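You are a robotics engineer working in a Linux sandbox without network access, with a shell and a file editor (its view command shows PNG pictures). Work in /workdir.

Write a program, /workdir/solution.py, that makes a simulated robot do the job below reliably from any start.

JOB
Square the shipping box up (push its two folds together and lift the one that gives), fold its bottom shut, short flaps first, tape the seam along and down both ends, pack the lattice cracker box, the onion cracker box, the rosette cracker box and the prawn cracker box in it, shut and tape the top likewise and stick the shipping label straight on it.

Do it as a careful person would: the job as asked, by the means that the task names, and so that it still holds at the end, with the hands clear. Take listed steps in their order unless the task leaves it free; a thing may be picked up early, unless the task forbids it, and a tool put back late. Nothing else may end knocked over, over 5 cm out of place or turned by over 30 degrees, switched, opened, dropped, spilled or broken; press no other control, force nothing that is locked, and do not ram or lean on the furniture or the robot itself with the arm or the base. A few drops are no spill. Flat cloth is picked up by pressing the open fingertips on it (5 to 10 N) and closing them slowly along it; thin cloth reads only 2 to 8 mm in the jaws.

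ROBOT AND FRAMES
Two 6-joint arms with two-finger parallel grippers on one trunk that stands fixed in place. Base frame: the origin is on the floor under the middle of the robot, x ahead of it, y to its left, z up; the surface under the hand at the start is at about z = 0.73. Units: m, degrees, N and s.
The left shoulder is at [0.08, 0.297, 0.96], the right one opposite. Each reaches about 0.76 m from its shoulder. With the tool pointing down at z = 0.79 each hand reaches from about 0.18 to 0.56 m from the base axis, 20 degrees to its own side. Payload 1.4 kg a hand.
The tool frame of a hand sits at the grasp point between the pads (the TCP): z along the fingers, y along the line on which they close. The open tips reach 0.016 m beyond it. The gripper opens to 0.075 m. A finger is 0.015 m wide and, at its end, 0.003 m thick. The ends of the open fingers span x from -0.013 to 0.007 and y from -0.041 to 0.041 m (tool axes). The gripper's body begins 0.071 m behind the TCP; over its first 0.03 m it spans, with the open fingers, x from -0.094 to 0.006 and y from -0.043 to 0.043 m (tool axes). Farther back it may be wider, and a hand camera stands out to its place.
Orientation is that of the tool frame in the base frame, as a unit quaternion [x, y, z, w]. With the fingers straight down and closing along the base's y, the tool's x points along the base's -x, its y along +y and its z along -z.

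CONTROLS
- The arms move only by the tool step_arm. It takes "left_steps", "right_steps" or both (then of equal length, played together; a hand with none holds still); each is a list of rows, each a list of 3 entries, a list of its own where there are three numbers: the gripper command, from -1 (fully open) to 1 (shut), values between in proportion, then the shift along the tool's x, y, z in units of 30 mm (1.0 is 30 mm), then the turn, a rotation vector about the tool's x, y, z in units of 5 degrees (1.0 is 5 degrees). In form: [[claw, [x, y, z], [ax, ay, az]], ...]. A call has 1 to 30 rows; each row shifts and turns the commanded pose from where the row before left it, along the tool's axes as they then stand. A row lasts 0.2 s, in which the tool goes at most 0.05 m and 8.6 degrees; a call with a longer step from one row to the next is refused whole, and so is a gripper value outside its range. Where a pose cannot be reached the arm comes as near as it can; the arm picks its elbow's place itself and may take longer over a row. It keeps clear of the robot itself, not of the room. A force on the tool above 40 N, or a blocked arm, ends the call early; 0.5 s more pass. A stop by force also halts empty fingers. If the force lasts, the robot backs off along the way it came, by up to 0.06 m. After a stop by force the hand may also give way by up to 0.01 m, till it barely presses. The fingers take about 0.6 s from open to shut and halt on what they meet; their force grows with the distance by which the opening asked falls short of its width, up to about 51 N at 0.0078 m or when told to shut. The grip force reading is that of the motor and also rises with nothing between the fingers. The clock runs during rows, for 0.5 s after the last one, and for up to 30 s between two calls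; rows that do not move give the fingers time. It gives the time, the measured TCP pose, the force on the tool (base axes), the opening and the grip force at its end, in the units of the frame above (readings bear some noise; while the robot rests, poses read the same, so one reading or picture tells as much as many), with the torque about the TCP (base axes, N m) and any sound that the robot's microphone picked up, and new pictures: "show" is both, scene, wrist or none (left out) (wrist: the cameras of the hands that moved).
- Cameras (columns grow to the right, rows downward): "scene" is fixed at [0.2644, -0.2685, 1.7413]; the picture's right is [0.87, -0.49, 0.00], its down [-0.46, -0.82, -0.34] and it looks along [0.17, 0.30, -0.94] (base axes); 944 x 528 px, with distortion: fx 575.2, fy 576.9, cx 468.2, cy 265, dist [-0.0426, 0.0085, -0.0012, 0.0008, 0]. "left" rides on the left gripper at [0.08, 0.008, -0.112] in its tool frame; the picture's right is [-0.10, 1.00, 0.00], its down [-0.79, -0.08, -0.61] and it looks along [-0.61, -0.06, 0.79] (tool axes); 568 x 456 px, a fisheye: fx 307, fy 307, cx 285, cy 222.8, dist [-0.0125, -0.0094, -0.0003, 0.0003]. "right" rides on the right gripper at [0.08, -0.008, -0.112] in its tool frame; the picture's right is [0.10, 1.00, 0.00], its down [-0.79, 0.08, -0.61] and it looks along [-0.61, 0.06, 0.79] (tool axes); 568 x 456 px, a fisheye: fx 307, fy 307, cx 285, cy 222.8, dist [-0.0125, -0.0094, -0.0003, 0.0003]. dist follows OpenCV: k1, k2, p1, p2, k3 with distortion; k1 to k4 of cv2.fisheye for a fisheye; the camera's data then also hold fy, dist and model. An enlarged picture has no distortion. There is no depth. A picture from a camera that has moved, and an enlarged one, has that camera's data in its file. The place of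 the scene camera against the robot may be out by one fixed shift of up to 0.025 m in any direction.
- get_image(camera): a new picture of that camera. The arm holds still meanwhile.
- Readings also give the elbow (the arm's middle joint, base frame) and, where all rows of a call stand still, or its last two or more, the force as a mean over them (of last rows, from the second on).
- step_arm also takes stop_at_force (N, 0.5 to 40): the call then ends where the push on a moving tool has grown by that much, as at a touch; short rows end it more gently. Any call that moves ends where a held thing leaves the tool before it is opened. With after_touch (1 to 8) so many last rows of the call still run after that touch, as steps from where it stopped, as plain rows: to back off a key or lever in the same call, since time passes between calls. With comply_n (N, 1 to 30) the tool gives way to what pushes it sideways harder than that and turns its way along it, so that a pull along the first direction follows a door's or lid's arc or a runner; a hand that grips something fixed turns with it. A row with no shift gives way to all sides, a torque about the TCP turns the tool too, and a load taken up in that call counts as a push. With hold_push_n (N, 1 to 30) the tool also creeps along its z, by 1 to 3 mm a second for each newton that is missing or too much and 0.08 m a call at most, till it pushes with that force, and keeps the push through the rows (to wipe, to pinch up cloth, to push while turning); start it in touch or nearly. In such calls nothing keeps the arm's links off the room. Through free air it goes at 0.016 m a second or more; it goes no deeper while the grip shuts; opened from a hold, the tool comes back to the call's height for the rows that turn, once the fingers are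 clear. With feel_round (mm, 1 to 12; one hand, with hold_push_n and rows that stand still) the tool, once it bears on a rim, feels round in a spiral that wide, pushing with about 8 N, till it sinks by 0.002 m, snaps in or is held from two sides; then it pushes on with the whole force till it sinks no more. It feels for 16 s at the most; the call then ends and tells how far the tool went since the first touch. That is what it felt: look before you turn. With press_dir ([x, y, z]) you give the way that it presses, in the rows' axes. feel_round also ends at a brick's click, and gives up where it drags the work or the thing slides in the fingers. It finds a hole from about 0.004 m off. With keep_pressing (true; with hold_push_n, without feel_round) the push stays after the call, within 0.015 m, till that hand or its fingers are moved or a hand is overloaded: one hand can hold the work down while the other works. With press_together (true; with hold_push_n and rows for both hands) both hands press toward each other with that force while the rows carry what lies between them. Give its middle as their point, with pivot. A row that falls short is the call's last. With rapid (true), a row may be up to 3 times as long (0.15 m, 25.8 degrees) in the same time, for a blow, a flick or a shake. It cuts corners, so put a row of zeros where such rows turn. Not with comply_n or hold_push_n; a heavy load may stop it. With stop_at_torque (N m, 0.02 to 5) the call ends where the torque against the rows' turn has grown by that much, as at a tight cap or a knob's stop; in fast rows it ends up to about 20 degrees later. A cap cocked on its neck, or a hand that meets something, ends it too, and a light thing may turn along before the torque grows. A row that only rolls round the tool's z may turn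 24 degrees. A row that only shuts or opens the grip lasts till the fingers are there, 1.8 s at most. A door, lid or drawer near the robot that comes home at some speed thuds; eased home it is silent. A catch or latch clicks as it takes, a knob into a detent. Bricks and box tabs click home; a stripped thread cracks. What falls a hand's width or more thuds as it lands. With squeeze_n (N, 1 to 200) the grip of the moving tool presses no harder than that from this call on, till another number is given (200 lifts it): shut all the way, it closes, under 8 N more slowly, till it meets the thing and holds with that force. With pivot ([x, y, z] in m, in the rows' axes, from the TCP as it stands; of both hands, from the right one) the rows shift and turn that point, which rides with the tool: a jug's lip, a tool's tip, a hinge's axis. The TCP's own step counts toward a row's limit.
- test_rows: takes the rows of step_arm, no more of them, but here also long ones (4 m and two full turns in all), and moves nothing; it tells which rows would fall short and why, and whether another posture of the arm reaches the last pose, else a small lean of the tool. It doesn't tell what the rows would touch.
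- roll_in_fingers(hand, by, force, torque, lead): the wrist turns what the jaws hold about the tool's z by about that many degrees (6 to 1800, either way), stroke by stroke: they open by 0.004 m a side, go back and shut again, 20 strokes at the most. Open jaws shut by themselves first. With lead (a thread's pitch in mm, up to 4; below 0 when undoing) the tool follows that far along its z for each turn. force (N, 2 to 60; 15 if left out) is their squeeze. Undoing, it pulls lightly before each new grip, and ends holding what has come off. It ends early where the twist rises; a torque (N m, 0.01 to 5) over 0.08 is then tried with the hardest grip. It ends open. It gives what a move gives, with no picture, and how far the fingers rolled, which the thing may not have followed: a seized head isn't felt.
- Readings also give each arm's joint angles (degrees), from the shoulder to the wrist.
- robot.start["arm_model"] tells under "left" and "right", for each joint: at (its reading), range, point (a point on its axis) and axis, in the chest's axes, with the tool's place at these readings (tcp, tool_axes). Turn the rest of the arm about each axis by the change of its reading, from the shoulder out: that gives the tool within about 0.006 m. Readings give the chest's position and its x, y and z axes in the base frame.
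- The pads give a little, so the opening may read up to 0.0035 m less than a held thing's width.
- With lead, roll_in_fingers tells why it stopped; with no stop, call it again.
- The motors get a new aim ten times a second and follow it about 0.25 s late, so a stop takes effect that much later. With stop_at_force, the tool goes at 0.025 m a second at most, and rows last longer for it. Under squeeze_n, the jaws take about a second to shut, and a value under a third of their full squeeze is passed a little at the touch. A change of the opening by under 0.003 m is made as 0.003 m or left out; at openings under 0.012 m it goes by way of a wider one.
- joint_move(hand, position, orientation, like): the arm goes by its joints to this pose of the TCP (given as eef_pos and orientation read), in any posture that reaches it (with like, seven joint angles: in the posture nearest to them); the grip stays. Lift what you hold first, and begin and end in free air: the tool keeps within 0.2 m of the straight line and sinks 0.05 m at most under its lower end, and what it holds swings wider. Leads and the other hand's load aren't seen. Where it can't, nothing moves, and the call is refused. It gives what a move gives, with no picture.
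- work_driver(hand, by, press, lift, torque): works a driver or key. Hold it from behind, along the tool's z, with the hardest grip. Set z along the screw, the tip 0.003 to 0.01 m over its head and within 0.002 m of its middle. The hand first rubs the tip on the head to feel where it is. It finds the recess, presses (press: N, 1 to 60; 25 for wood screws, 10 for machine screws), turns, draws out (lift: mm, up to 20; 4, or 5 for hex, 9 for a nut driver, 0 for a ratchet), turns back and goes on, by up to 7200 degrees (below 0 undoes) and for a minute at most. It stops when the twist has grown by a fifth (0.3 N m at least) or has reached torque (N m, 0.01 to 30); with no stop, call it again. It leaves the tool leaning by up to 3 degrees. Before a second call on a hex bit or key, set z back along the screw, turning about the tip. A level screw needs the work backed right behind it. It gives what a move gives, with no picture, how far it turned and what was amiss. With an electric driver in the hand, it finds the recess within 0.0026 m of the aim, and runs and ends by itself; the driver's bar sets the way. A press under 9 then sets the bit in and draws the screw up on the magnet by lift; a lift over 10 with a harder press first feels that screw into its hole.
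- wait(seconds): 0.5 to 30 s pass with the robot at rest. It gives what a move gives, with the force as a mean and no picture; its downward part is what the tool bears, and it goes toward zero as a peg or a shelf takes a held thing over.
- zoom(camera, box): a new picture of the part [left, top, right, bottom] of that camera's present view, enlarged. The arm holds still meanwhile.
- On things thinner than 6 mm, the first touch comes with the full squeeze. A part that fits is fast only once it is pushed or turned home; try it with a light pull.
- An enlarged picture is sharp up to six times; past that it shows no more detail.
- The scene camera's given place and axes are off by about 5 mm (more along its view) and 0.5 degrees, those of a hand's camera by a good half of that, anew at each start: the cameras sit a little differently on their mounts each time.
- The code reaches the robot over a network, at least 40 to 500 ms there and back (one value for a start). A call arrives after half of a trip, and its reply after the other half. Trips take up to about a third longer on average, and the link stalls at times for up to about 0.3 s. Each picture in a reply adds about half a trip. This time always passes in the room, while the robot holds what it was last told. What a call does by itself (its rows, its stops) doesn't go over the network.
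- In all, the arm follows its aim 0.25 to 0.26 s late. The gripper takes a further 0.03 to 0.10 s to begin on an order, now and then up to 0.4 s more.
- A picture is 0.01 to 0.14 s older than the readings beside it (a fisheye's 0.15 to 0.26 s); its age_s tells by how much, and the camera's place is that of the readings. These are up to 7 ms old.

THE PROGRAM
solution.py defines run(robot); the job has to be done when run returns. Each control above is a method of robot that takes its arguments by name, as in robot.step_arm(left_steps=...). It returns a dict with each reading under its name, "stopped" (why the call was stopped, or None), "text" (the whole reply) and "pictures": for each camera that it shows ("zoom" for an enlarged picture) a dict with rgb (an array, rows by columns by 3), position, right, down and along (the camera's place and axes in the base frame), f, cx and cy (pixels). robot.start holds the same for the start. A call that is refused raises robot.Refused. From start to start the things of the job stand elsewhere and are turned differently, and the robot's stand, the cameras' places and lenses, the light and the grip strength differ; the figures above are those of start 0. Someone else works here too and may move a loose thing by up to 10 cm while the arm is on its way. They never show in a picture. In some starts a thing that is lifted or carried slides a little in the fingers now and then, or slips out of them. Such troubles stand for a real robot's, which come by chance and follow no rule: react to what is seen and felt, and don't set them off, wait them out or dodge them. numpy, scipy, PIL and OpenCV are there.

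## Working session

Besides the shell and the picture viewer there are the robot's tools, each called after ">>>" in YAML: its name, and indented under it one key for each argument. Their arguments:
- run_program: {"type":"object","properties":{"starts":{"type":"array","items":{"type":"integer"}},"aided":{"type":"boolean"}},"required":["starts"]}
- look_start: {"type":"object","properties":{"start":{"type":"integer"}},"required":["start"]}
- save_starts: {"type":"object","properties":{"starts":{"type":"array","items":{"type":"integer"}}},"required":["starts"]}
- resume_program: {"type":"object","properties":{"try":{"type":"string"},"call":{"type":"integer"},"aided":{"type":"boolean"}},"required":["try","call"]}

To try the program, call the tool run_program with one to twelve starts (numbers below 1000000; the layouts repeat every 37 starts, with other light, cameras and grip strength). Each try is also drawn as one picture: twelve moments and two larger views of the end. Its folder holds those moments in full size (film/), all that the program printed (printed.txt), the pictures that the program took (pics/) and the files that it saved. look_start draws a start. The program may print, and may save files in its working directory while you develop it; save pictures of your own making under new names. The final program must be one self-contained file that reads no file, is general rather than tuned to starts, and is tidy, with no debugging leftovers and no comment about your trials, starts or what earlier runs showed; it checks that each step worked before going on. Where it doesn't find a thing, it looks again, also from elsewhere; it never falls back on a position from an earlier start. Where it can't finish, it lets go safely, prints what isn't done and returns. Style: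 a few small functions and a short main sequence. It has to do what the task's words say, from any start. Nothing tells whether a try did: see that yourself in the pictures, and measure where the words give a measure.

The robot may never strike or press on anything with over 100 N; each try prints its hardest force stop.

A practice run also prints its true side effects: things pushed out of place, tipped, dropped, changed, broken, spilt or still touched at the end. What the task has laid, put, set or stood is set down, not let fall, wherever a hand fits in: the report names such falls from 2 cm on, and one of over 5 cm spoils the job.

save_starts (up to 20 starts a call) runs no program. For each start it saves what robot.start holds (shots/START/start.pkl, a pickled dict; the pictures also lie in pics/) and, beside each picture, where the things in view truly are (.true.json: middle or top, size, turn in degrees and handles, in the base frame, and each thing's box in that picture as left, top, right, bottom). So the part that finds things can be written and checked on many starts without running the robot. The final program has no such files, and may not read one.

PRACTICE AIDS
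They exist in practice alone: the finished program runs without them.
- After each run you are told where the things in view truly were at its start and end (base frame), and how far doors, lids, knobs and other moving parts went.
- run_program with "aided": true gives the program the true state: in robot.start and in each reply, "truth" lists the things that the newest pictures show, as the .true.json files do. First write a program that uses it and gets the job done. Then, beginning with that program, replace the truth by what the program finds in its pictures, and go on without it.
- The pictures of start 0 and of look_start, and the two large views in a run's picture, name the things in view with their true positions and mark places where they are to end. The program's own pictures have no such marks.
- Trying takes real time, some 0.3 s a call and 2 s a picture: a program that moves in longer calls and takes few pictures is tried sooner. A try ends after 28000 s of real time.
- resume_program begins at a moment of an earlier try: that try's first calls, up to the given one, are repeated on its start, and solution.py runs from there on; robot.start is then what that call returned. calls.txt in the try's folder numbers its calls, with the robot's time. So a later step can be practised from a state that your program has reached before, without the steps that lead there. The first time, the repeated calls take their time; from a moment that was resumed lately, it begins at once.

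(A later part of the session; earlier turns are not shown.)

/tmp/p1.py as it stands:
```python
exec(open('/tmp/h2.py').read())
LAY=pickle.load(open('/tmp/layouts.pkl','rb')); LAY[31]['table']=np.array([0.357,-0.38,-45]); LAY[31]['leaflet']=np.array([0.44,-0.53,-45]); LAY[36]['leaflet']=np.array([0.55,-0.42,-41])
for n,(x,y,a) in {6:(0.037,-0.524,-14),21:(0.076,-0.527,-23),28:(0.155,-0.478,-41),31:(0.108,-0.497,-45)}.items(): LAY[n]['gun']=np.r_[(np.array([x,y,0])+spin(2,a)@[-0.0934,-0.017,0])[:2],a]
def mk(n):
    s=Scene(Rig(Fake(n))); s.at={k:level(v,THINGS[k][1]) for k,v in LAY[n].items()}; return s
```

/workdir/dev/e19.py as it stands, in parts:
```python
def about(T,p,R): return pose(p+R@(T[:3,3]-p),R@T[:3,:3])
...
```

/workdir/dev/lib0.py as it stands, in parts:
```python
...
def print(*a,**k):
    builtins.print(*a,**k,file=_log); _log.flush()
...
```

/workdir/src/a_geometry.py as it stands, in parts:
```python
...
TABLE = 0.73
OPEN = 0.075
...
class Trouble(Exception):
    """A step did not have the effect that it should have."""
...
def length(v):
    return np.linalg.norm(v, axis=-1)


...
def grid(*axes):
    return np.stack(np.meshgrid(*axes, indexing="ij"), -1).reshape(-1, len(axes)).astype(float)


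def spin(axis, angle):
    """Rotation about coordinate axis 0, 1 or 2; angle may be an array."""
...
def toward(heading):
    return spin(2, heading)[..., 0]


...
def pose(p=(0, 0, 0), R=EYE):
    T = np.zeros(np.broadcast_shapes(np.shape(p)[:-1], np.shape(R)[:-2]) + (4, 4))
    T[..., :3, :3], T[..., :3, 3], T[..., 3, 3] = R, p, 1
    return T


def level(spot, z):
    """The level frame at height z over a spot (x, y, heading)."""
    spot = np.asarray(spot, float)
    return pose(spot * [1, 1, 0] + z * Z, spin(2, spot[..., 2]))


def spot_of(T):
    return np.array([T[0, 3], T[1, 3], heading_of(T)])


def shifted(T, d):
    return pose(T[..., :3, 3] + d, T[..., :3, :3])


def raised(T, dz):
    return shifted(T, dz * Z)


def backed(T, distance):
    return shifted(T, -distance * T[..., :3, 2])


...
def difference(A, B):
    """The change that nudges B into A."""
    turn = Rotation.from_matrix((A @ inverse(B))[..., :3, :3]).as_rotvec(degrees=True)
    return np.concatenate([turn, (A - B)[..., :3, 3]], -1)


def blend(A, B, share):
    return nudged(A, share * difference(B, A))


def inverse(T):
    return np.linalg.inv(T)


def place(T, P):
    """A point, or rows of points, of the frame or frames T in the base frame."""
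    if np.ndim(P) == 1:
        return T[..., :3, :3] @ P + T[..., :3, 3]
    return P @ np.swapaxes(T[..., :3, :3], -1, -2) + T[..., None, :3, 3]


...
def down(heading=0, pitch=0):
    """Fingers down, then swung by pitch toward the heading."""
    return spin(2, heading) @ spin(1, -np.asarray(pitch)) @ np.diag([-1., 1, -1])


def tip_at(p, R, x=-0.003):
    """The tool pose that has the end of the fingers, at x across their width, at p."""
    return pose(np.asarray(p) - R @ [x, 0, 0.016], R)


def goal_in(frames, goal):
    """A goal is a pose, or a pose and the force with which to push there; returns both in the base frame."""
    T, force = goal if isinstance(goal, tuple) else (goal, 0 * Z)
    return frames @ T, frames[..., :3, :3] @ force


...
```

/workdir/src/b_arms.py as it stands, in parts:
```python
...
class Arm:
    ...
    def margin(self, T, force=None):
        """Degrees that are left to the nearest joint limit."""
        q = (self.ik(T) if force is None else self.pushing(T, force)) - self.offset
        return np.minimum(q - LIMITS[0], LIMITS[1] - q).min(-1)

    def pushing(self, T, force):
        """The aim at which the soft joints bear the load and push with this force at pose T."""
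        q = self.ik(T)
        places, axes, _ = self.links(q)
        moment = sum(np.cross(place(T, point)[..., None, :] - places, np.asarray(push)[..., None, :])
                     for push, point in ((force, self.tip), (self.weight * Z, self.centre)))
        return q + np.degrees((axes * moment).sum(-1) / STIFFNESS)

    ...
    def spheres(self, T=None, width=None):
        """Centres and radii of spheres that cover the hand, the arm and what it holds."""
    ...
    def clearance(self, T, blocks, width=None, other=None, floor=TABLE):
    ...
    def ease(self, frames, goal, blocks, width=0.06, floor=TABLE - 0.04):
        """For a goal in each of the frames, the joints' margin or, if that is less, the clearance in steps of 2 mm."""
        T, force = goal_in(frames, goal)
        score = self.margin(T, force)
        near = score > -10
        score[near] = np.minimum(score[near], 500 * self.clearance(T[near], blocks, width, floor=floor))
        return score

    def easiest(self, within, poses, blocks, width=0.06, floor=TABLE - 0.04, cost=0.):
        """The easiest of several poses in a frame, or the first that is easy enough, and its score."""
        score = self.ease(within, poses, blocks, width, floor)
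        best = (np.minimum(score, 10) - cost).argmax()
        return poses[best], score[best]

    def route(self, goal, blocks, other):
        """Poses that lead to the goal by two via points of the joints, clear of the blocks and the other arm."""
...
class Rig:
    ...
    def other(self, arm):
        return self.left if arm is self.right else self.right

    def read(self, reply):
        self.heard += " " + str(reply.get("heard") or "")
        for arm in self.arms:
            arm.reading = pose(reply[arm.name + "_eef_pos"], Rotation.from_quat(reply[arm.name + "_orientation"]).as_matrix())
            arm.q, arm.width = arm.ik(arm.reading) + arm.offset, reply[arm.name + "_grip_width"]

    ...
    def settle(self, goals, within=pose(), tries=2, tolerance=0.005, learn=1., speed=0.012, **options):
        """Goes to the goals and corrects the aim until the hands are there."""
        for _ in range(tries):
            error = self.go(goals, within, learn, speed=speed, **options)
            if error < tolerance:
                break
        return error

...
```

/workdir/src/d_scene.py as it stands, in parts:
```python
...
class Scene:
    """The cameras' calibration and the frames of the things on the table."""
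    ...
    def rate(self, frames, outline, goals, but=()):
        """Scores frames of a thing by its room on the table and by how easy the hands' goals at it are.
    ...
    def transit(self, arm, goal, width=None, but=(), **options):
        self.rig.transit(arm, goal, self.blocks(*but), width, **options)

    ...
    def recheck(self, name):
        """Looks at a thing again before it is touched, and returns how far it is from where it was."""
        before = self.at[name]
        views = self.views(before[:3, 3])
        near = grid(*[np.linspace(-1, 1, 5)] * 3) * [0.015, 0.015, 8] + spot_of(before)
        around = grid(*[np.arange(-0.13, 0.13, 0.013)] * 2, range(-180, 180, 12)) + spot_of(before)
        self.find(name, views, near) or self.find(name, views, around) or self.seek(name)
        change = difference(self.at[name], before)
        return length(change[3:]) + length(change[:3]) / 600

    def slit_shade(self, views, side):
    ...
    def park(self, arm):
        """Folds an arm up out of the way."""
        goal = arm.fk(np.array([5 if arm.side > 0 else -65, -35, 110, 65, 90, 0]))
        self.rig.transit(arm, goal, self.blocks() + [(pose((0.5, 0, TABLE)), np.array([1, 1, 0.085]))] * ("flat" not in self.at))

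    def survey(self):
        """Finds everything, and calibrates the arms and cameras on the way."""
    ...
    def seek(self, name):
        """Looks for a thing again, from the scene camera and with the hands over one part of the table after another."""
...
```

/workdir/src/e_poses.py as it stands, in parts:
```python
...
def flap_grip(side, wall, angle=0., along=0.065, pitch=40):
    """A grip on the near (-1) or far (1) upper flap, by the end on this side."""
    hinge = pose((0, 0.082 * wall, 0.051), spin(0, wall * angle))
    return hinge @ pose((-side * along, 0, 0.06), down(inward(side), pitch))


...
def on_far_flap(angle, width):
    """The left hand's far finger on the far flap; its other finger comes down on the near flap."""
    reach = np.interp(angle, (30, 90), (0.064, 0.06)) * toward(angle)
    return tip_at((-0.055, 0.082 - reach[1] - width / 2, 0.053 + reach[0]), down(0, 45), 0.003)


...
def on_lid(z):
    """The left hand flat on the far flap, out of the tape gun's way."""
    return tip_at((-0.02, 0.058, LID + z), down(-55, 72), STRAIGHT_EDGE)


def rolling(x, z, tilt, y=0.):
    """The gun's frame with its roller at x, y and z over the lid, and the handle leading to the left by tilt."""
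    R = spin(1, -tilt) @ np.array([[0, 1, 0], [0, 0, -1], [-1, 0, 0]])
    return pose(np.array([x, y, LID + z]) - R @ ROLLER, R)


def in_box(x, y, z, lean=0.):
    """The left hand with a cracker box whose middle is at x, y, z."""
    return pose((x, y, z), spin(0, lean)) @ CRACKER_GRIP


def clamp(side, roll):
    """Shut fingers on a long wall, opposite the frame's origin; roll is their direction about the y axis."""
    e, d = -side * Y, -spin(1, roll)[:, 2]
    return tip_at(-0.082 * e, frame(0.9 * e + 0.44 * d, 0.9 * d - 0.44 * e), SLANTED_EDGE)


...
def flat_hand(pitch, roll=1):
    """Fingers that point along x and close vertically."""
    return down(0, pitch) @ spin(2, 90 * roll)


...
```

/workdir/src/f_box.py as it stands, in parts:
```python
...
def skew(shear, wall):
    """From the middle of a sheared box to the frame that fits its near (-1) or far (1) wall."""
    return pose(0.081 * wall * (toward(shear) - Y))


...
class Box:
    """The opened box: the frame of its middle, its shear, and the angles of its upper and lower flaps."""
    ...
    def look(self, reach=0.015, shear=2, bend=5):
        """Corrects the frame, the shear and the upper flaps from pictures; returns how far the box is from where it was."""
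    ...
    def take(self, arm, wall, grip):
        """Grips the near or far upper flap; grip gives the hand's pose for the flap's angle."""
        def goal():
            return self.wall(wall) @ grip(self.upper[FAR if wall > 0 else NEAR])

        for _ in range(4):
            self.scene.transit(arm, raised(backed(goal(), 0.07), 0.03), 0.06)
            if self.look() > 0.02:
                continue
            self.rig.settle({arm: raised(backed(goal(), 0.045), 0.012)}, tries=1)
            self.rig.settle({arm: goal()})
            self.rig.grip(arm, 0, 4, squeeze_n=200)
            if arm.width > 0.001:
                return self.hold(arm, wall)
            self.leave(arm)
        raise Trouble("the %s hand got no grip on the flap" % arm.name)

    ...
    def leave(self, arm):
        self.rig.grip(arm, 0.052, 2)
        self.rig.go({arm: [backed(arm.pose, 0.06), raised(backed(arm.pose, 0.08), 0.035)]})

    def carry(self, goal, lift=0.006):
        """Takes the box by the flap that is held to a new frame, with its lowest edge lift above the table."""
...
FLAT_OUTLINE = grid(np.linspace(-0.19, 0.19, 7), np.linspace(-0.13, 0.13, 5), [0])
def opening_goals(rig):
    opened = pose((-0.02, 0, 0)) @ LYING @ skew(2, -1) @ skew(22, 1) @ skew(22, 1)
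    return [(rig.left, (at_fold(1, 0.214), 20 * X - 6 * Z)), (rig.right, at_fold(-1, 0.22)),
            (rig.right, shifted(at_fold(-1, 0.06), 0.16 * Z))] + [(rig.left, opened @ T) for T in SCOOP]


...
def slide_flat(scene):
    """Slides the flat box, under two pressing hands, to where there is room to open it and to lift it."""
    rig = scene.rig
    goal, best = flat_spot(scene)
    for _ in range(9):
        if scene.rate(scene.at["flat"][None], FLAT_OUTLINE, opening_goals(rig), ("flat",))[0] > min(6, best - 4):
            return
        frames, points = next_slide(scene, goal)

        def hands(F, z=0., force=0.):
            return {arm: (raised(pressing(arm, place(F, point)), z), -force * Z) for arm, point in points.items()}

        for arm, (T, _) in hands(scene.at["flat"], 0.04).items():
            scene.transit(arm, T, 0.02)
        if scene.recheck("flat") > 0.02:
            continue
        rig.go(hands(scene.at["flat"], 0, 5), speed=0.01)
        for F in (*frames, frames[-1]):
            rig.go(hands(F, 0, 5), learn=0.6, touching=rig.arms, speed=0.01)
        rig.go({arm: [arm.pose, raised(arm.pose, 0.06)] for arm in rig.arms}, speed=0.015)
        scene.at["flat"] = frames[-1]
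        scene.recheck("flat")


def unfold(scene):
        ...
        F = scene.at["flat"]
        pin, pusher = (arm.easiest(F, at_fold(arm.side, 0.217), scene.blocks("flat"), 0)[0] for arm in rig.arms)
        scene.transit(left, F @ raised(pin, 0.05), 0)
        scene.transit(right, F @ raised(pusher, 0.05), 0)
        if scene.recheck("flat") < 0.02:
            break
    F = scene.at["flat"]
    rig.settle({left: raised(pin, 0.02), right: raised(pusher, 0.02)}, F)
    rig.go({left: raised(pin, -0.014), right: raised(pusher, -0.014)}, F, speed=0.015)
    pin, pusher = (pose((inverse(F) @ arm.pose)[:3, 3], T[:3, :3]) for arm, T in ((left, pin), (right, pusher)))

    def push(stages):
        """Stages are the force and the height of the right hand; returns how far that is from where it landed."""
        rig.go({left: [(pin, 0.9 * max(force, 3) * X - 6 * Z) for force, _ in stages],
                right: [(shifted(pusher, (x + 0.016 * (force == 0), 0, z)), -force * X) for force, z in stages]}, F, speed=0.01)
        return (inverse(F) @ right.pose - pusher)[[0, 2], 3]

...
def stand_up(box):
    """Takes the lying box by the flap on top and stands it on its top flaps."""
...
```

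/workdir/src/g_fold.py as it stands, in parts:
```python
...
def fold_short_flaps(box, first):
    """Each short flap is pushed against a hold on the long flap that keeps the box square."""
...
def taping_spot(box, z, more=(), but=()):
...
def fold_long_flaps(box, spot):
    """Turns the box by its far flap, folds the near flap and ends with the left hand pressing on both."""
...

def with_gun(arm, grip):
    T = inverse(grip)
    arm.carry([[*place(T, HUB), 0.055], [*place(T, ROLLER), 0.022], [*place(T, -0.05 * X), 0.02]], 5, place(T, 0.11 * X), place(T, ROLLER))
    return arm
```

```bash
cd /workdir; cat > src/h_tape.py <<'E'


# ---------------------------------------------------------------- the tape gun

GUN_OUTLINE = np.vstack([grid((-0.06, 0, 0.06), [0], [0]), HUB + 0.055 * toward(np.arange(0, 360, 45)), ROLLER + [0.015, 0, 0]])
GUN_HEAD = (pose((0.155, 0.012, 0)), np.array([0.09, 0.066, 0.03]))
HANDLE_GRIPS = pose((0.025, 0, -0.004), down(*np.array([(0, 40), (0, 25), (0, 10), (180, 0), (180, 15), (180, 30)]).T))


def with_gun(arm, grip):
    T = inverse(grip)
    arm.carry([[*place(T, HUB), 0.055], [*place(T, ROLLER), 0.022], [*place(T, -0.05 * X), 0.02]], 5, place(T, 0.11 * X), place(T, ROLLER))
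    return arm


def handling(scene, frames, grips):
    """How easily the gun is taken up or put down in each frame, by each grip."""
    right, blocks = copy.copy(scene.rig.right), scene.blocks("gun")
    right.carry(None)
    own = right.clearance(grips, [GUN_HEAD], floor=-1) > 0.002
    return np.min([right.ease(frames[..., None, :, :], T, blocks) for T in (grips, raised(backed(grips, 0.05), 0.03))], 0) - 99 * ~own


def take_gun(scene, grip):
    rig, right = scene.rig, scene.rig.right
    for _ in range(4):
        scene.transit(right, scene.at["gun"] @ raised(backed(grip, 0.05), 0.03), OPEN)
        if scene.recheck("gun") > 0.02:
            continue
        G = scene.at["gun"]
        rig.settle({right: backed(grip, 0.035)}, G)
        rig.settle({right: grip}, G, tolerance=0.003)
        rig.grip(right, 0, 4, squeeze_n=200)
        if 0.015 < right.width < 0.03:
            with_gun(right, grip)
            del scene.at["gun"]
            return rig.go({right: raised(grip, 0.05)}, G, speed=0.012)
        rig.grip(right, OPEN)
        rig.go({right: backed(right.pose, 0.06)})
    raise Trouble("the right hand got no grip on the tape gun")


def put_gun(scene, G, grip):
    rig, right = scene.rig, scene.rig.right
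    scene.transit(right, G @ raised(grip, 0.05), speed=0.025)
    rig.settle({right: raised(grip, 0.025)}, G, tries=1)
    rig.go({right: (raised(grip, -0.004), -2 * Z)}, G, 0.5, touching=[right], speed=0.006)
    right.carry(None)
    rig.go({right: raised(grip, -0.002)}, G, speed=0.006)
    rig.grip(right, OPEN)
    rig.go({right: raised(backed(right.pose, 0.06), 0.03)}, speed=0.02)
    scene.at["gun"] = G
    scene.recheck("gun")


def move_gun(scene, goal):
    grip = HANDLE_GRIPS[np.minimum(handling(scene, np.array([scene.at["gun"], goal]), HANDLE_GRIPS).min(0), 12).argmax()]
    take_gun(scene, grip)
    put_gun(scene, goal, grip)


def gun_spot(scene):
    """A frame out of the way to which the gun can be moved, and from which it can be taken up for taping."""
    spots = grid(np.arange(0.05, 0.55, 0.025), np.arange(-0.7, -0.4, 0.025), range(-60, 91, 10))
    frames = level(spots, THINGS["gun"][1])
    score = scene.rate(frames, GUN_OUTLINE, [], ("gun",))
    good = score > 0
    grips = np.minimum(handling(scene, frames[good], HANDLE_GRIPS), handling(scene, scene.at["gun"], HANDLE_GRIPS))
    score[good] = np.min([score[good], grips.max(1), handling(scene, frames[good], TAPING_GRIP[None])[:, 0]], 0)
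    return frames[(np.minimum(score, 12) + 50 * length(place(frames, GUN_OUTLINE) - [0.45, -0.1, 0.759]).min(1)).argmax()]


def tape(box):
    """Rolls one strip up the right end, along the seam and down the left end; returns whether it was heard to stay whole."""
    scene, rig, (left, right), B = box.scene, box.rig, box.rig.arms, box.T
    held = pose((inverse(B) @ left.pose)[:3, 3], on_far_flap(88, 0.044)[:3, :3])

    def roll(x, z, tilt, push=(0, 0, 0), y=0., learn=0.4, speed=0.015, **holding):
        goals = {right: (rolling(x, z, tilt, y) @ TAPING_GRIP, np.array(push)), **{left: goal for goal in holding.values()}}
        rig.go(goals, B, learn, touching=[arm for arm in goals if goals[arm][1].any()], speed=speed)
        return place(inverse(B) @ right.pose, right.tip) - LID * Z

    def hover(x, z, tilt, y=0.):
        rig.settle({right: rolling(x, z, tilt, y) @ TAPING_GRIP}, B, 4, 0.004, 0.7, 0.015)

    scene.transit(right, B @ rolling(0.1, 0.05, -15, -0.05) @ TAPING_GRIP, speed=0.025)
    hover(0.085, 0.025, -15, -0.055)
    B = raised(B, roll(0.085, 0.008, -15, -4 * Z, -0.055, speed=0.006)[2] - 0.012)
    roll(0.1, 0.03, -15, y=-0.04)
    roll(0.15, 0.02, -15)
    hover(0.14, -0.052, -15)
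    rig.heard = ""
    for z in (-0.052, -0.03, -0.01):
        x = roll(0.122, z, -15, -4.5 * X)[0]
    sounds = [rig.heard]
    roll(x + 0.016, -0.01, -15)
    roll(x + 0.016, 0.024, -15)
    hover(x - 0.018, 0.02, -15)
    for x, tilt in ((x - 0.018, -15), (0.07, -10), (0.04, -5), (0.015, 0)):
        roll(x, 0.012, tilt, -7 * Z)
    rig.go({left: [held, raised(held, 0.03), shifted(held, (-0.06, 0.1, 0.06))]}, box.T, speed=0.015)
    scene.transit(left, box.T @ shifted(on_lid(0.04), (-0.04, 0.05, 0)), 0)
    for x, tilt in ((-0.015, 15), (-0.045, 32), (-0.075, 48)):
        roll(x, 0.012, tilt, -7 * Z)
    rig.settle({left: on_lid(0.025)}, box.T)
    rig.go({left: (on_lid(0.002), -14 * Z)}, box.T, 0.5, touching=[left], speed=0.008)
    top = roll(-0.09, 0.012, 50, -5 * Z)[2]
    for x in np.arange(-0.1, -0.16, -0.01):
        x, _, z = roll(x, 0.012, 50, -4 * Z, learn=0.2)
        if z < top - 0.008:
            break
    B = raised(B, top - 0.012)
    hover(x - 0.008, -0.014, 50)
    sounds, rig.heard = sounds + [rig.heard], ""
    for z in (-0.014, -0.038, -0.06):
        x = roll(x + 0.004, z, 50, 4.5 * X, lid=(on_lid(0.002), -14 * Z - 3 * X))[0] - 0.004
    sounds.append(rig.heard)
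    for tilt in (40, 32, 25):
        if "snap" not in rig.heard:
            roll(x + 0.004, -0.06, tilt, 4 * X)
    roll(x - 0.035, -0.05, 35, lid=(on_lid(0.002), -8 * Z))
    roll(x - 0.04, 0.05, 35)
    T = inverse(box.T) @ left.pose
    rig.go({left: [T, raised(T, 0.03), shifted(T, (-0.04, 0.04, 0.05))]}, box.T, speed=0.015)
    return all("rip" in heard for heard in sounds) and "snap" not in sounds[1]


def close_and_tape(box, first, spot):
    scene = box.scene
    fold_short_flaps(box, first)
    fold_long_flaps(box, spot())
    if handling(scene, scene.at["gun"], TAPING_GRIP[None])[0] < 5:
        move_gun(scene, gun_spot(scene))
    G = scene.at["gun"]
    take_gun(scene, TAPING_GRIP)
    whole = tape(box)
    put_gun(scene, G, TAPING_GRIP)
    box.look(0.03, 1, 3)
    check(whole and box.upper.min() > 80, "the tape does not hold the seam")
E
cat > src/i_flip.py <<'E'


# ---------------------------------------------------------------- turning over

PIVOT = pose((-0.065, 0, -0.012))
HUNG = pose((-0.01, 0, 0.065), spin(1, 35))
TIPPED = pose(R=spin(1, -90))
CLAMP_ROLLS = np.arange(0, 360, 15)


def clamp_goals(rig, frame):
    return [(arm, (frame @ np.array([clamp(arm.side, roll) for roll in CLAMP_ROLLS]), -10 * arm.side * Y)) for arm in rig.arms]


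def hang_on_end(box):
    """Lifts the box between two fingertips beside its left end, so that it swings down onto its right end."""
    scene, rig = box.scene, box.rig
    goals = clamp_goals(rig, HUNG) + [(rig.right, TIPPED @ flap_grip(-1, -1)), (rig.right, backed(TIPPED @ flap_grip(-1, -1), 0.06))]
    end, _ = best_frame(scene, ON_END, (0.49, -0.08, -20), range(-20, 21, 10), goals, grid((-0.13, -0.04, 0.05), (-0.08, 0, 0.08), [0]))

    def stages():
        A, E = box.T @ PIVOT, end @ HUNG
        return np.array([raised(blend(A, E, share), rise) for share, rise in (
            (0, 0), (0.05, 0.018), (0.15, 0.032), (0.3, 0.043), (0.5, 0.051), (0.75, 0.056), (1, 0.051), (1, 0.02), (1, 0))])

    clamps = {arm: T[arm.ease(stages()[:, None], (T, force), scene.blocks("box"), 0, TABLE + 0.02).min(0).argmax()]
              for arm, (T, force) in clamp_goals(rig, pose())}

    def hands(gap=0., force=0.):
        return {arm: (shifted(T, gap * arm.side * Y), -force * arm.side * Y) for arm, T in clamps.items()}

    for _ in range(3):
        for arm, (T, _) in hands(0.04).items():
            scene.transit(arm, stages()[0] @ T, 0)
        if box.look(0.015, 1, 1) < 0.02:
            break
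    frames = stages()
    rig.settle(hands(0.015), frames[0])
    rig.go(hands(0, 3), frames[0], 0.6, touching=rig.arms, speed=0.008)
    for F in (*frames, raised(frames[-1], -0.012)):
        rig.go(hands(0, 11), F, 0.6, touching=rig.arms, speed=0.015, turn=5)
        check(length(rig.left.pose[:3, 3] - rig.right.pose[:3, 3]) > 0.155, "the box slipped from between the hands")
    rig.go(hands(0), frames[-1], speed=0.01)
    rig.go(hands(0.04), frames[-1], speed=0.015)
    box.T, box.upper, box.lower = end @ TIPPED, np.zeros(4), np.full(4, 90.)
    scene.park(rig.left)
    box.look(0.03, 1, 2)


def turn_over(box):
    right = box.rig.right
    hang_on_end(box)
    box.take(right, -1, lambda angle: flap_grip(-1, -1, angle))
    box.carry(packing_spot(box)[0], 0.03)
    box.leave(right)
    box.scene.park(right)
    box.look(0.02, 1)
E
cat > src/j_pack.py <<'E'


# ---------------------------------------------------------------- packing

def cracker_grips(pitches, leans):
    """Grips across a cracker box's width from either end, and how far each is from the plain one."""
    end, pitch, roll, yaw = grid((0, 180), pitches, leans, leans).T
    T = pose(R=spin(2, end)) @ pose((0.018, 0, 0.003), spin(2, yaw) @ spin(0, roll) @ down(0, pitch))
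    return T, np.abs(pitch - 43) / 8 + np.abs(roll) / 4 + np.abs(yaw) / 3


PACKING_GRIPS = cracker_grips((43, 37, 49), (0, -11, 11))
SLOTS = ((1, -0.027), (-1, -0.027), (1, 0.011), (-1, 0.011))


def packing_spot(box, but=()):
    left, right = box.rig.arms
    goals = [(right, flap_grip(-1, -1)), (right, raised(flap_grip(-1, -1), 0.03)), (left, in_box(0.045, 0, 0.178))]
    goals += [(left, in_box(0.058, 0.045 * side, z, 9 * side)) for side in (1, -1) for z in (-0.027, 0.08)]
    return best_frame(box.scene, UPRIGHT, (0.44, -0.02, -80), range(-14, 36, 7), goals, but=but)


def picking(scene, name, frames, grips):
    """How easily a cracker box is taken up in each frame, by each grip."""
    left, blocks, frames = scene.rig.left, scene.blocks(name), frames[..., None, :, :]
    return np.minimum(np.minimum(left.ease(frames, grips[0], blocks, OPEN, TABLE - 0.012), 8),
                      left.ease(raised(frames, 0.06), grips[0], blocks, OPEN)) - grips[1]


def pick(scene, name, grips, lift):
    """Takes a cracker box up in the left hand; returns the grip, or nothing if it has to be tried again."""
    rig, left = scene.rig, scene.rig.left
    grip = grips[0][picking(scene, name, scene.at[name], grips).argmax()]
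    scene.transit(left, raised(scene.at[name] @ grip, 0.06), OPEN)
    before = scene.at[name]
    if scene.recheck(name) > 0.02 or scene.at[name][:3, 0] @ before[:3, 0] < 0:
        return None
    K = scene.at[name]
    rig.settle({left: raised(grip, 0.045)}, K)
    rig.settle({left: raised(grip, 0.002)}, K, tolerance=0.004)
    rig.grip(left, 0, 4, squeeze_n=25)
    if abs(left.width - 0.053) > 0.005:
        rig.grip(left, OPEN)
        return rig.go({left: raised(left.pose, 0.06)})
    left.carry([[*place(inverse(grip), x * X), 0.03] for x in (-0.025, 0.025)], 0.5)
    del scene.at[name]
    rig.go({left: raised(grip, lift)}, K, speed=0.02)
    return grip


def stow(box, side, z):
    """Lets the cracker box in the left hand down along a long wall at the right end; returns whether it got there."""
    scene, rig, left = box.scene, box.rig, box.rig.left

    def go(x, y, height, lean=0, tries=1, **options):
        rig.settle({left: in_box(x, side * y, height, side * lean)}, box.T, tries, **options)

    for _ in range(3):
        scene.transit(left, box.T @ in_box(0.045, 0, 0.178), speed=0.025)
        if left.width < 0.04:
            return False
        if box.look(0.015, 1, 3) < 0.02:
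            break
    go(0.045, 0, 0.135, tries=2)
    go(0.058, 0, 0.13, tries=2, tolerance=0.003)
    go(0.058, 0.02, z + 0.075, 8, learn=0.3)
    go(0.058, 0.046, z + 0.05, 10, 2, slack=0.025)
    go(0.058, 0.044, z + 0.012, 8, 2, slack=0.025)
    go(0.058, 0.042, z - 0.003, 6, learn=0.3, speed=0.007)
    left.carry(None)
    rig.grip(left, 0.063)
    rig.go({left: [in_box(0.058, 0.04 * side, z + 0.04, 8 * side), in_box(0.055, 0.02 * side, 0.09), in_box(0.05, 0, 0.175)]}, box.T, speed=0.02)
    return True


def pack(box):
    scene, left, waiting = box.scene, box.rig.left, list(CRACKERS)
    for _ in range(14):
        name = max(waiting, key=lambda name: picking(scene, name, scene.at[name], PACKING_GRIPS).max())
        if pick(scene, name, PACKING_GRIPS, 0.07) is None:
            continue
        if stow(box, *SLOTS[-len(waiting)]):
            waiting.remove(name)
        else:
            left.carry(None)
            scene.seek(name)
        if not waiting:
            return box.look(0.015, 1, 3)
    raise Trouble("the %s cracker box could not be packed" % waiting[0])
E
cat > src/k_label.py <<'E'


# ---------------------------------------------------------------- the label

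LABEL_GRIP = pose((-0.057, 0, 0.004), flat_hand(72))
LABEL_Y = 0.027
LAYING = [pose((x, LABEL_Y, 0.049 + z), flat_hand(pitch)) for x, z, pitch in (
    (-0.03, 0.085, 72), (-0.032, 0.065, 74), (-0.043, 0.045, 78), (-0.052, 0.025, 80), (-0.056, 0.014, 80))]


def on_label(z):
    return tip_at((0.025, LABEL_Y, 0.049 + z), down(90, 40), STRAIGHT_EDGE)


def take_label(scene):
    """Pinches the end of the label that stands out from its feeder and peels it off."""
    rig, left = scene.rig, scene.rig.left
    for _ in range(4):
        scene.transit(left, scene.at["label"] @ shifted(LABEL_GRIP, (-0.05, 0, 0.01)), 0.03)
        if scene.recheck("label") > 0.02:
            continue
        L = scene.at["label"]
        rig.settle({left: shifted(LABEL_GRIP, -0.04 * X)}, L, 3, 0.002)
        rig.settle({left: LABEL_GRIP}, L, 3, 0.002)
        rig.grip(left, 0, 4, squeeze_n=200)
        rig.go({left: [shifted(LABEL_GRIP, d) for d in ((0, 0, 0.01), (0.005, 0, 0.025), (0.01, 0, 0.05), (0, 0, 0.1))]}, L, 0.3, speed=0.006)
        return left.carry([[0, 0, 0.06, 0.05]])
    raise Trouble("the label does not stay in place")


def stick_label(box):
    scene, rig, (left, right) = box.scene, box.rig, box.rig.arms
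    take_label(scene)
    for _ in range(3):
        scene.transit(left, box.T @ raised(LAYING[0], 0.02), speed=0.02)
        if box.look(0.015, 1, 1) < 0.02:
            break
    B = box.T
    left.carry(None)
    for T in LAYING:
        rig.settle({left: T}, B, tolerance=0.003)
    scene.transit(right, B @ on_label(0.05), 0.03)
    rig.settle({right: on_label(0.02)}, B)
    rig.go({right: (on_label(0), -8 * Z)}, B, 0.5, touching=[right], speed=0.008)
    rig.grip(left, 0.012)
    rig.go({left: shifted(LAYING[-1], -0.075 * X)}, B, 0.3, speed=0.006)
    rig.go({right: [right.pose, raised(right.pose, 0.05)]}, speed=0.015)
E
cat > src/x_main.py <<'E'


# ---------------------------------------------------------------- the job

def job(scene):
    """Does the steps in turn; before each, it tells what that step is to bring about."""
    left, right = scene.rig.arms
    yield "finding the things"
    scene.survey()
    home = scene.at["gun"]
    yield "opening the box"
    box = unfold(scene)
    stand_up(box)
    yield "closing and taping the bottom"
    close_and_tape(box, right, lambda: taping_spot(box, STANDING, clamp_goals(scene.rig, PIVOT))[0])
    yield "turning the box over"
    turn_over(box)
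    yield "packing"
    pack(box)
    yield "closing and taping the top"
    close_and_tape(box, left, lambda: taping_spot(box, UPRIGHT, [(left, LAYING[0]), (left, LAYING[-1]), (right, on_label(0))])[0])
    yield "sticking the label on"
    stick_label(box)
    yield "putting the tape gun back"
    scene.park(left)
    if length(difference(scene.at["gun"], home) * ([1 / 600] * 3 + [1] * 3)) > 0.02:
        move_gun(scene, home)
    scene.park(right)


def run(robot):
    scene, step = Scene(Rig(robot)), None
    try:
        for step in job(scene):
            pass
    except Trouble as trouble:
        print("Not done: %s and what follows it, because %s." % (step, trouble))
E
python3 - <<'E'
p='/workdir/src/g_fold.py'; s=open(p).read()
s=s[:s.index('\n\ndef with_gun')]
open(p,'w').write(s)
p='/workdir/src/f_box.py'; s=open(p).read()
s=s.replace('''        for _ in range(4):
            self.scene.transit(arm, raised(backed(goal(), 0.07), 0.03), 0.06)
            if self.look() > 0.02:
                continue
            self.rig.settle({arm: raised(backed(goal(), 0.045), 0.012)}, tries=1)
''','''        for _ in range(4):
            away = self.way_off(arm, goal())
            self.scene.transit(arm, shifted(goal(), away), 0.06)
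            if self.look() > 0.02:
                continue
            self.rig.settle({arm: shifted(goal(), 0.6 * away)}, tries=1)
''')
s=s.replace('''        self.rig.go({arm: [backed(arm.pose, 0.06), raised(backed(arm.pose, 0.08), 0.035)]})
''','''        self.rig.go({arm: shifted(arm.pose, self.way_off(arm, arm.pose))}, speed=0.02)

    def way_off(self, arm, T):
        """The shift that takes open fingers off a flap: back along them as far as the arm can, else out past its edge."""
        ways = np.array([(0.07, 0.035), (0.04, 0.05), (0.015, 0.06), (-0.005, 0.07)]) @ [-T[:3, 2], self.T[:3, 2]]
        return arm.easiest(pose(), shifted(T, ways), self.scene.blocks("box"))[0][:3, 3] - T[:3, 3]
''')
s=s.replace("rig.go({left: raised(pin, -0.014), right: raised(pusher, -0.014)}, F, speed=0.015)","rig.go({left: raised(pin, -0.014), right: raised(pusher, -0.014)}, F, speed=0.005)")
s=s.replace('''        if scene.rate(scene.at["flat"][None], FLAT_OUTLINE, opening_goals(rig), ("flat",))[0] > min(6, best - 4):
            return
''','''        score = scene.rate(scene.at["flat"][None], FLAT_OUTLINE, opening_goals(rig), ("flat",))[0]
        if score > min(6, best - 4) or apart(scene.at["flat"], goal) < 0.015:
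            return
''')
s=s.replace("rig.go(hands(scene.at[\"flat\"], 0, 5), speed=0.01)","rig.go(hands(scene.at[\"flat\"], 0, 5), speed=0.007)")
open(p,'w').write(s)
p='/workdir/src/a_geometry.py'; s=open(p).read()
s=s.replace('''def blend(A''','''def apart(A, B):
    """The distance between two poses, with six degrees counting as a centimetre."""
    change = difference(A, B)
    return length(change[3:]) + length(change[:3]) / 600


def blend(A''')
open(p,'w').write(s)
p='/workdir/src/d_scene.py'; s=open(p).read()
s=s.replace('''        change = difference(self.at[name], before)
        return length(change[3:]) + length(change[:3]) / 600
''','''        return apart(self.at[name], before)
''')
open(p,'w').write(s)
p='/workdir/src/x_main.py'; s=open(p).read()
s=s.replace('length(difference(scene.at["gun"], home) * ([1 / 600] * 3 + [1] * 3)) > 0.02','apart(scene.at["gun"], home) > 0.025')
open(p,'w').write(s)
E
cat > /tmp/dry.py <<'E'
# dry run: ideal arms, perfect vision; reports low joint margins / clearances per call site
exec(open('/tmp/p1.py').read())
import traceback
OUT=[]; SEEN={}
def site():
    st=[f for f in traceback.extract_stack() if f.filename=='<string>' and f.name not in('go','settle','transit','play','send','park','grip','roll','hover','<module>','job','dgo','dtransit','site','note','dbest','main','close_and_tape','push','dcheck')]
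    return '>'.join(f.name for f in st[-2:])+':%d'%st[-1].lineno if st else ''
def note(kind,v):
    k=(site(),kind); SEEN[k]=min(SEEN.get(k,99),v)
_go=Rig.go; _push=Arm.pushing
def dplay(s,ways,**o):
    for arm,way in ways.items():
        arm.aim=arm.sent=way[-1]; arm.q=arm.ik(way[-1]); st=site()
        arm.width=arm.jaws if arm.jaws>0 else 0.053 if 'pick' in st or (arm.side>0 and len(arm.held)==2) else 0.022 if 'take_gun' in st or len(arm.held)==3 else 0.002
        if 'tape' in st: s.heard+=' rip'
def dgo(s,goals,within=pose(),learn=0.,slack=0.04,touching=(),**o):
    ways={}
    for arm,way in goals.items():
        way=[goal_in(within,g) for g in(way if isinstance(way,list) else[way])]; ways[arm]=[T for T,f in way]
        m=[float(arm.margin(T,f)) for T,f in way]; T,f=way[int(np.argmin(m))]; q=arm.pushing(T,f)
        note(arm.name[0]+'J%d'%(np.minimum(q-LIMITS[0],LIMITS[1]-q).argmin()+1),min(m))
    dplay(s,ways)
    for arm in ways:
        note(arm.name[0]+'x',5+500*float(arm.clearance(np.array(ways[arm]),SC[0].blocks('box','flat','gun' if 'gun' in site() else '','label' if 'label' in site() else '',*(CRACKERS if 'pick' in site() else ())),floor=0.6).min()))
    c,r=s.left.spheres(); note('arms',5+500*float((length(c[:,None]-s.right.spheres()[0])-s.right.spheres()[1]-r[:,None]).min()))
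    return 0.
Rig.play=dplay; Rig.go=dgo
_tr=Rig.transit
def dtransit(s,arm,goal,blocks,width=None,speed=0.04):
    arm.jaws=arm.jaws if width is None else width
    way=arm.route(goal,blocks,s.other(arm).spheres()) if ROUTE else [goal]
    note(arm.name[0]+'T',5+500*float(arm.clearance(np.array(way),blocks,arm.jaws).min())); s.go({arm:way})
Rig.transit=dtransit
Box.look=lambda s,*a,**k:0.; Scene.recheck=lambda s,n:0.; Scene.survey=lambda s:[s.park(a) for a in s.rig.arms]
_best=best_frame
def dbest(*a,**k):
    T,sc=_best(*a,**k); OUT.append('%s(%.2f,%.2f,%.0f)=%.0f'%(site().split('>')[-1][:4],*spot_of(T),sc)); return T,sc
best_frame=dbest
def dcheck(c,m):
    if not c and not any(w in m for w in('slipped from','stay square','fell flat')): raise Trouble(m)
check=dcheck
_unf=unfold
def unfold(scene):
    slide_flat(scene); near=scene.at.pop("flat")@pose((-0.02,0,0))@LYING@skew(2,-1); return Box(scene,near@skew(25,1),25)
ROUTE='-r' in sys.argv; SC=[]
for n in [int(a) for a in sys.argv[1:] if a[0]!='-']:
    s=mk(n); SC[:]=[s]; OUT.clear(); SEEN.clear(); t=time.time(); end='ok'
    try:
        for step in job(s): pass
    except Trouble as e: end=f'TROUBLE {step}: {e}'
    print(n,end,'%.0fs'%(time.time()-t),' '.join(OUT)); print('   ','; '.join(f'{k[0]} {k[1]} {v:.0f}' for k,v in SEEN.items() if v<2))
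E
cd /tmp; python3 dry.py 25
```

```text
25 ok 7s flat(0.51,-0.14,-96)=13 stan(0.48,-0.05,-70)=15 shor(0.45,-0.06,-92)=14 tapi(0.48,-0.17,-40)=2 hang(0.51,-0.15,-30)=13 pack(0.46,-0.02,-80)=18 shor(0.45,-0.08,-85)=16 tapi(0.50,-0.12,-46)=16
    stand_up>carry:1130 lJ3 -2; stand_up>leave:1114 lJ3 -2; fold_short_flaps>square:1275 rJ6 2; tape:1495 rJ3 1; turn_over>hang_on_end:1578 lJ6 -18; turn_over>hang_on_end:1582 lJ6 -3; turn_over>hang_on_end:1585 lJ5 2; turn_over>hang_on_end:1585 lJ3 2; turn_over>hang_on_end:1588 lJ3 -16; stick_label:1736 lJ4 1
```

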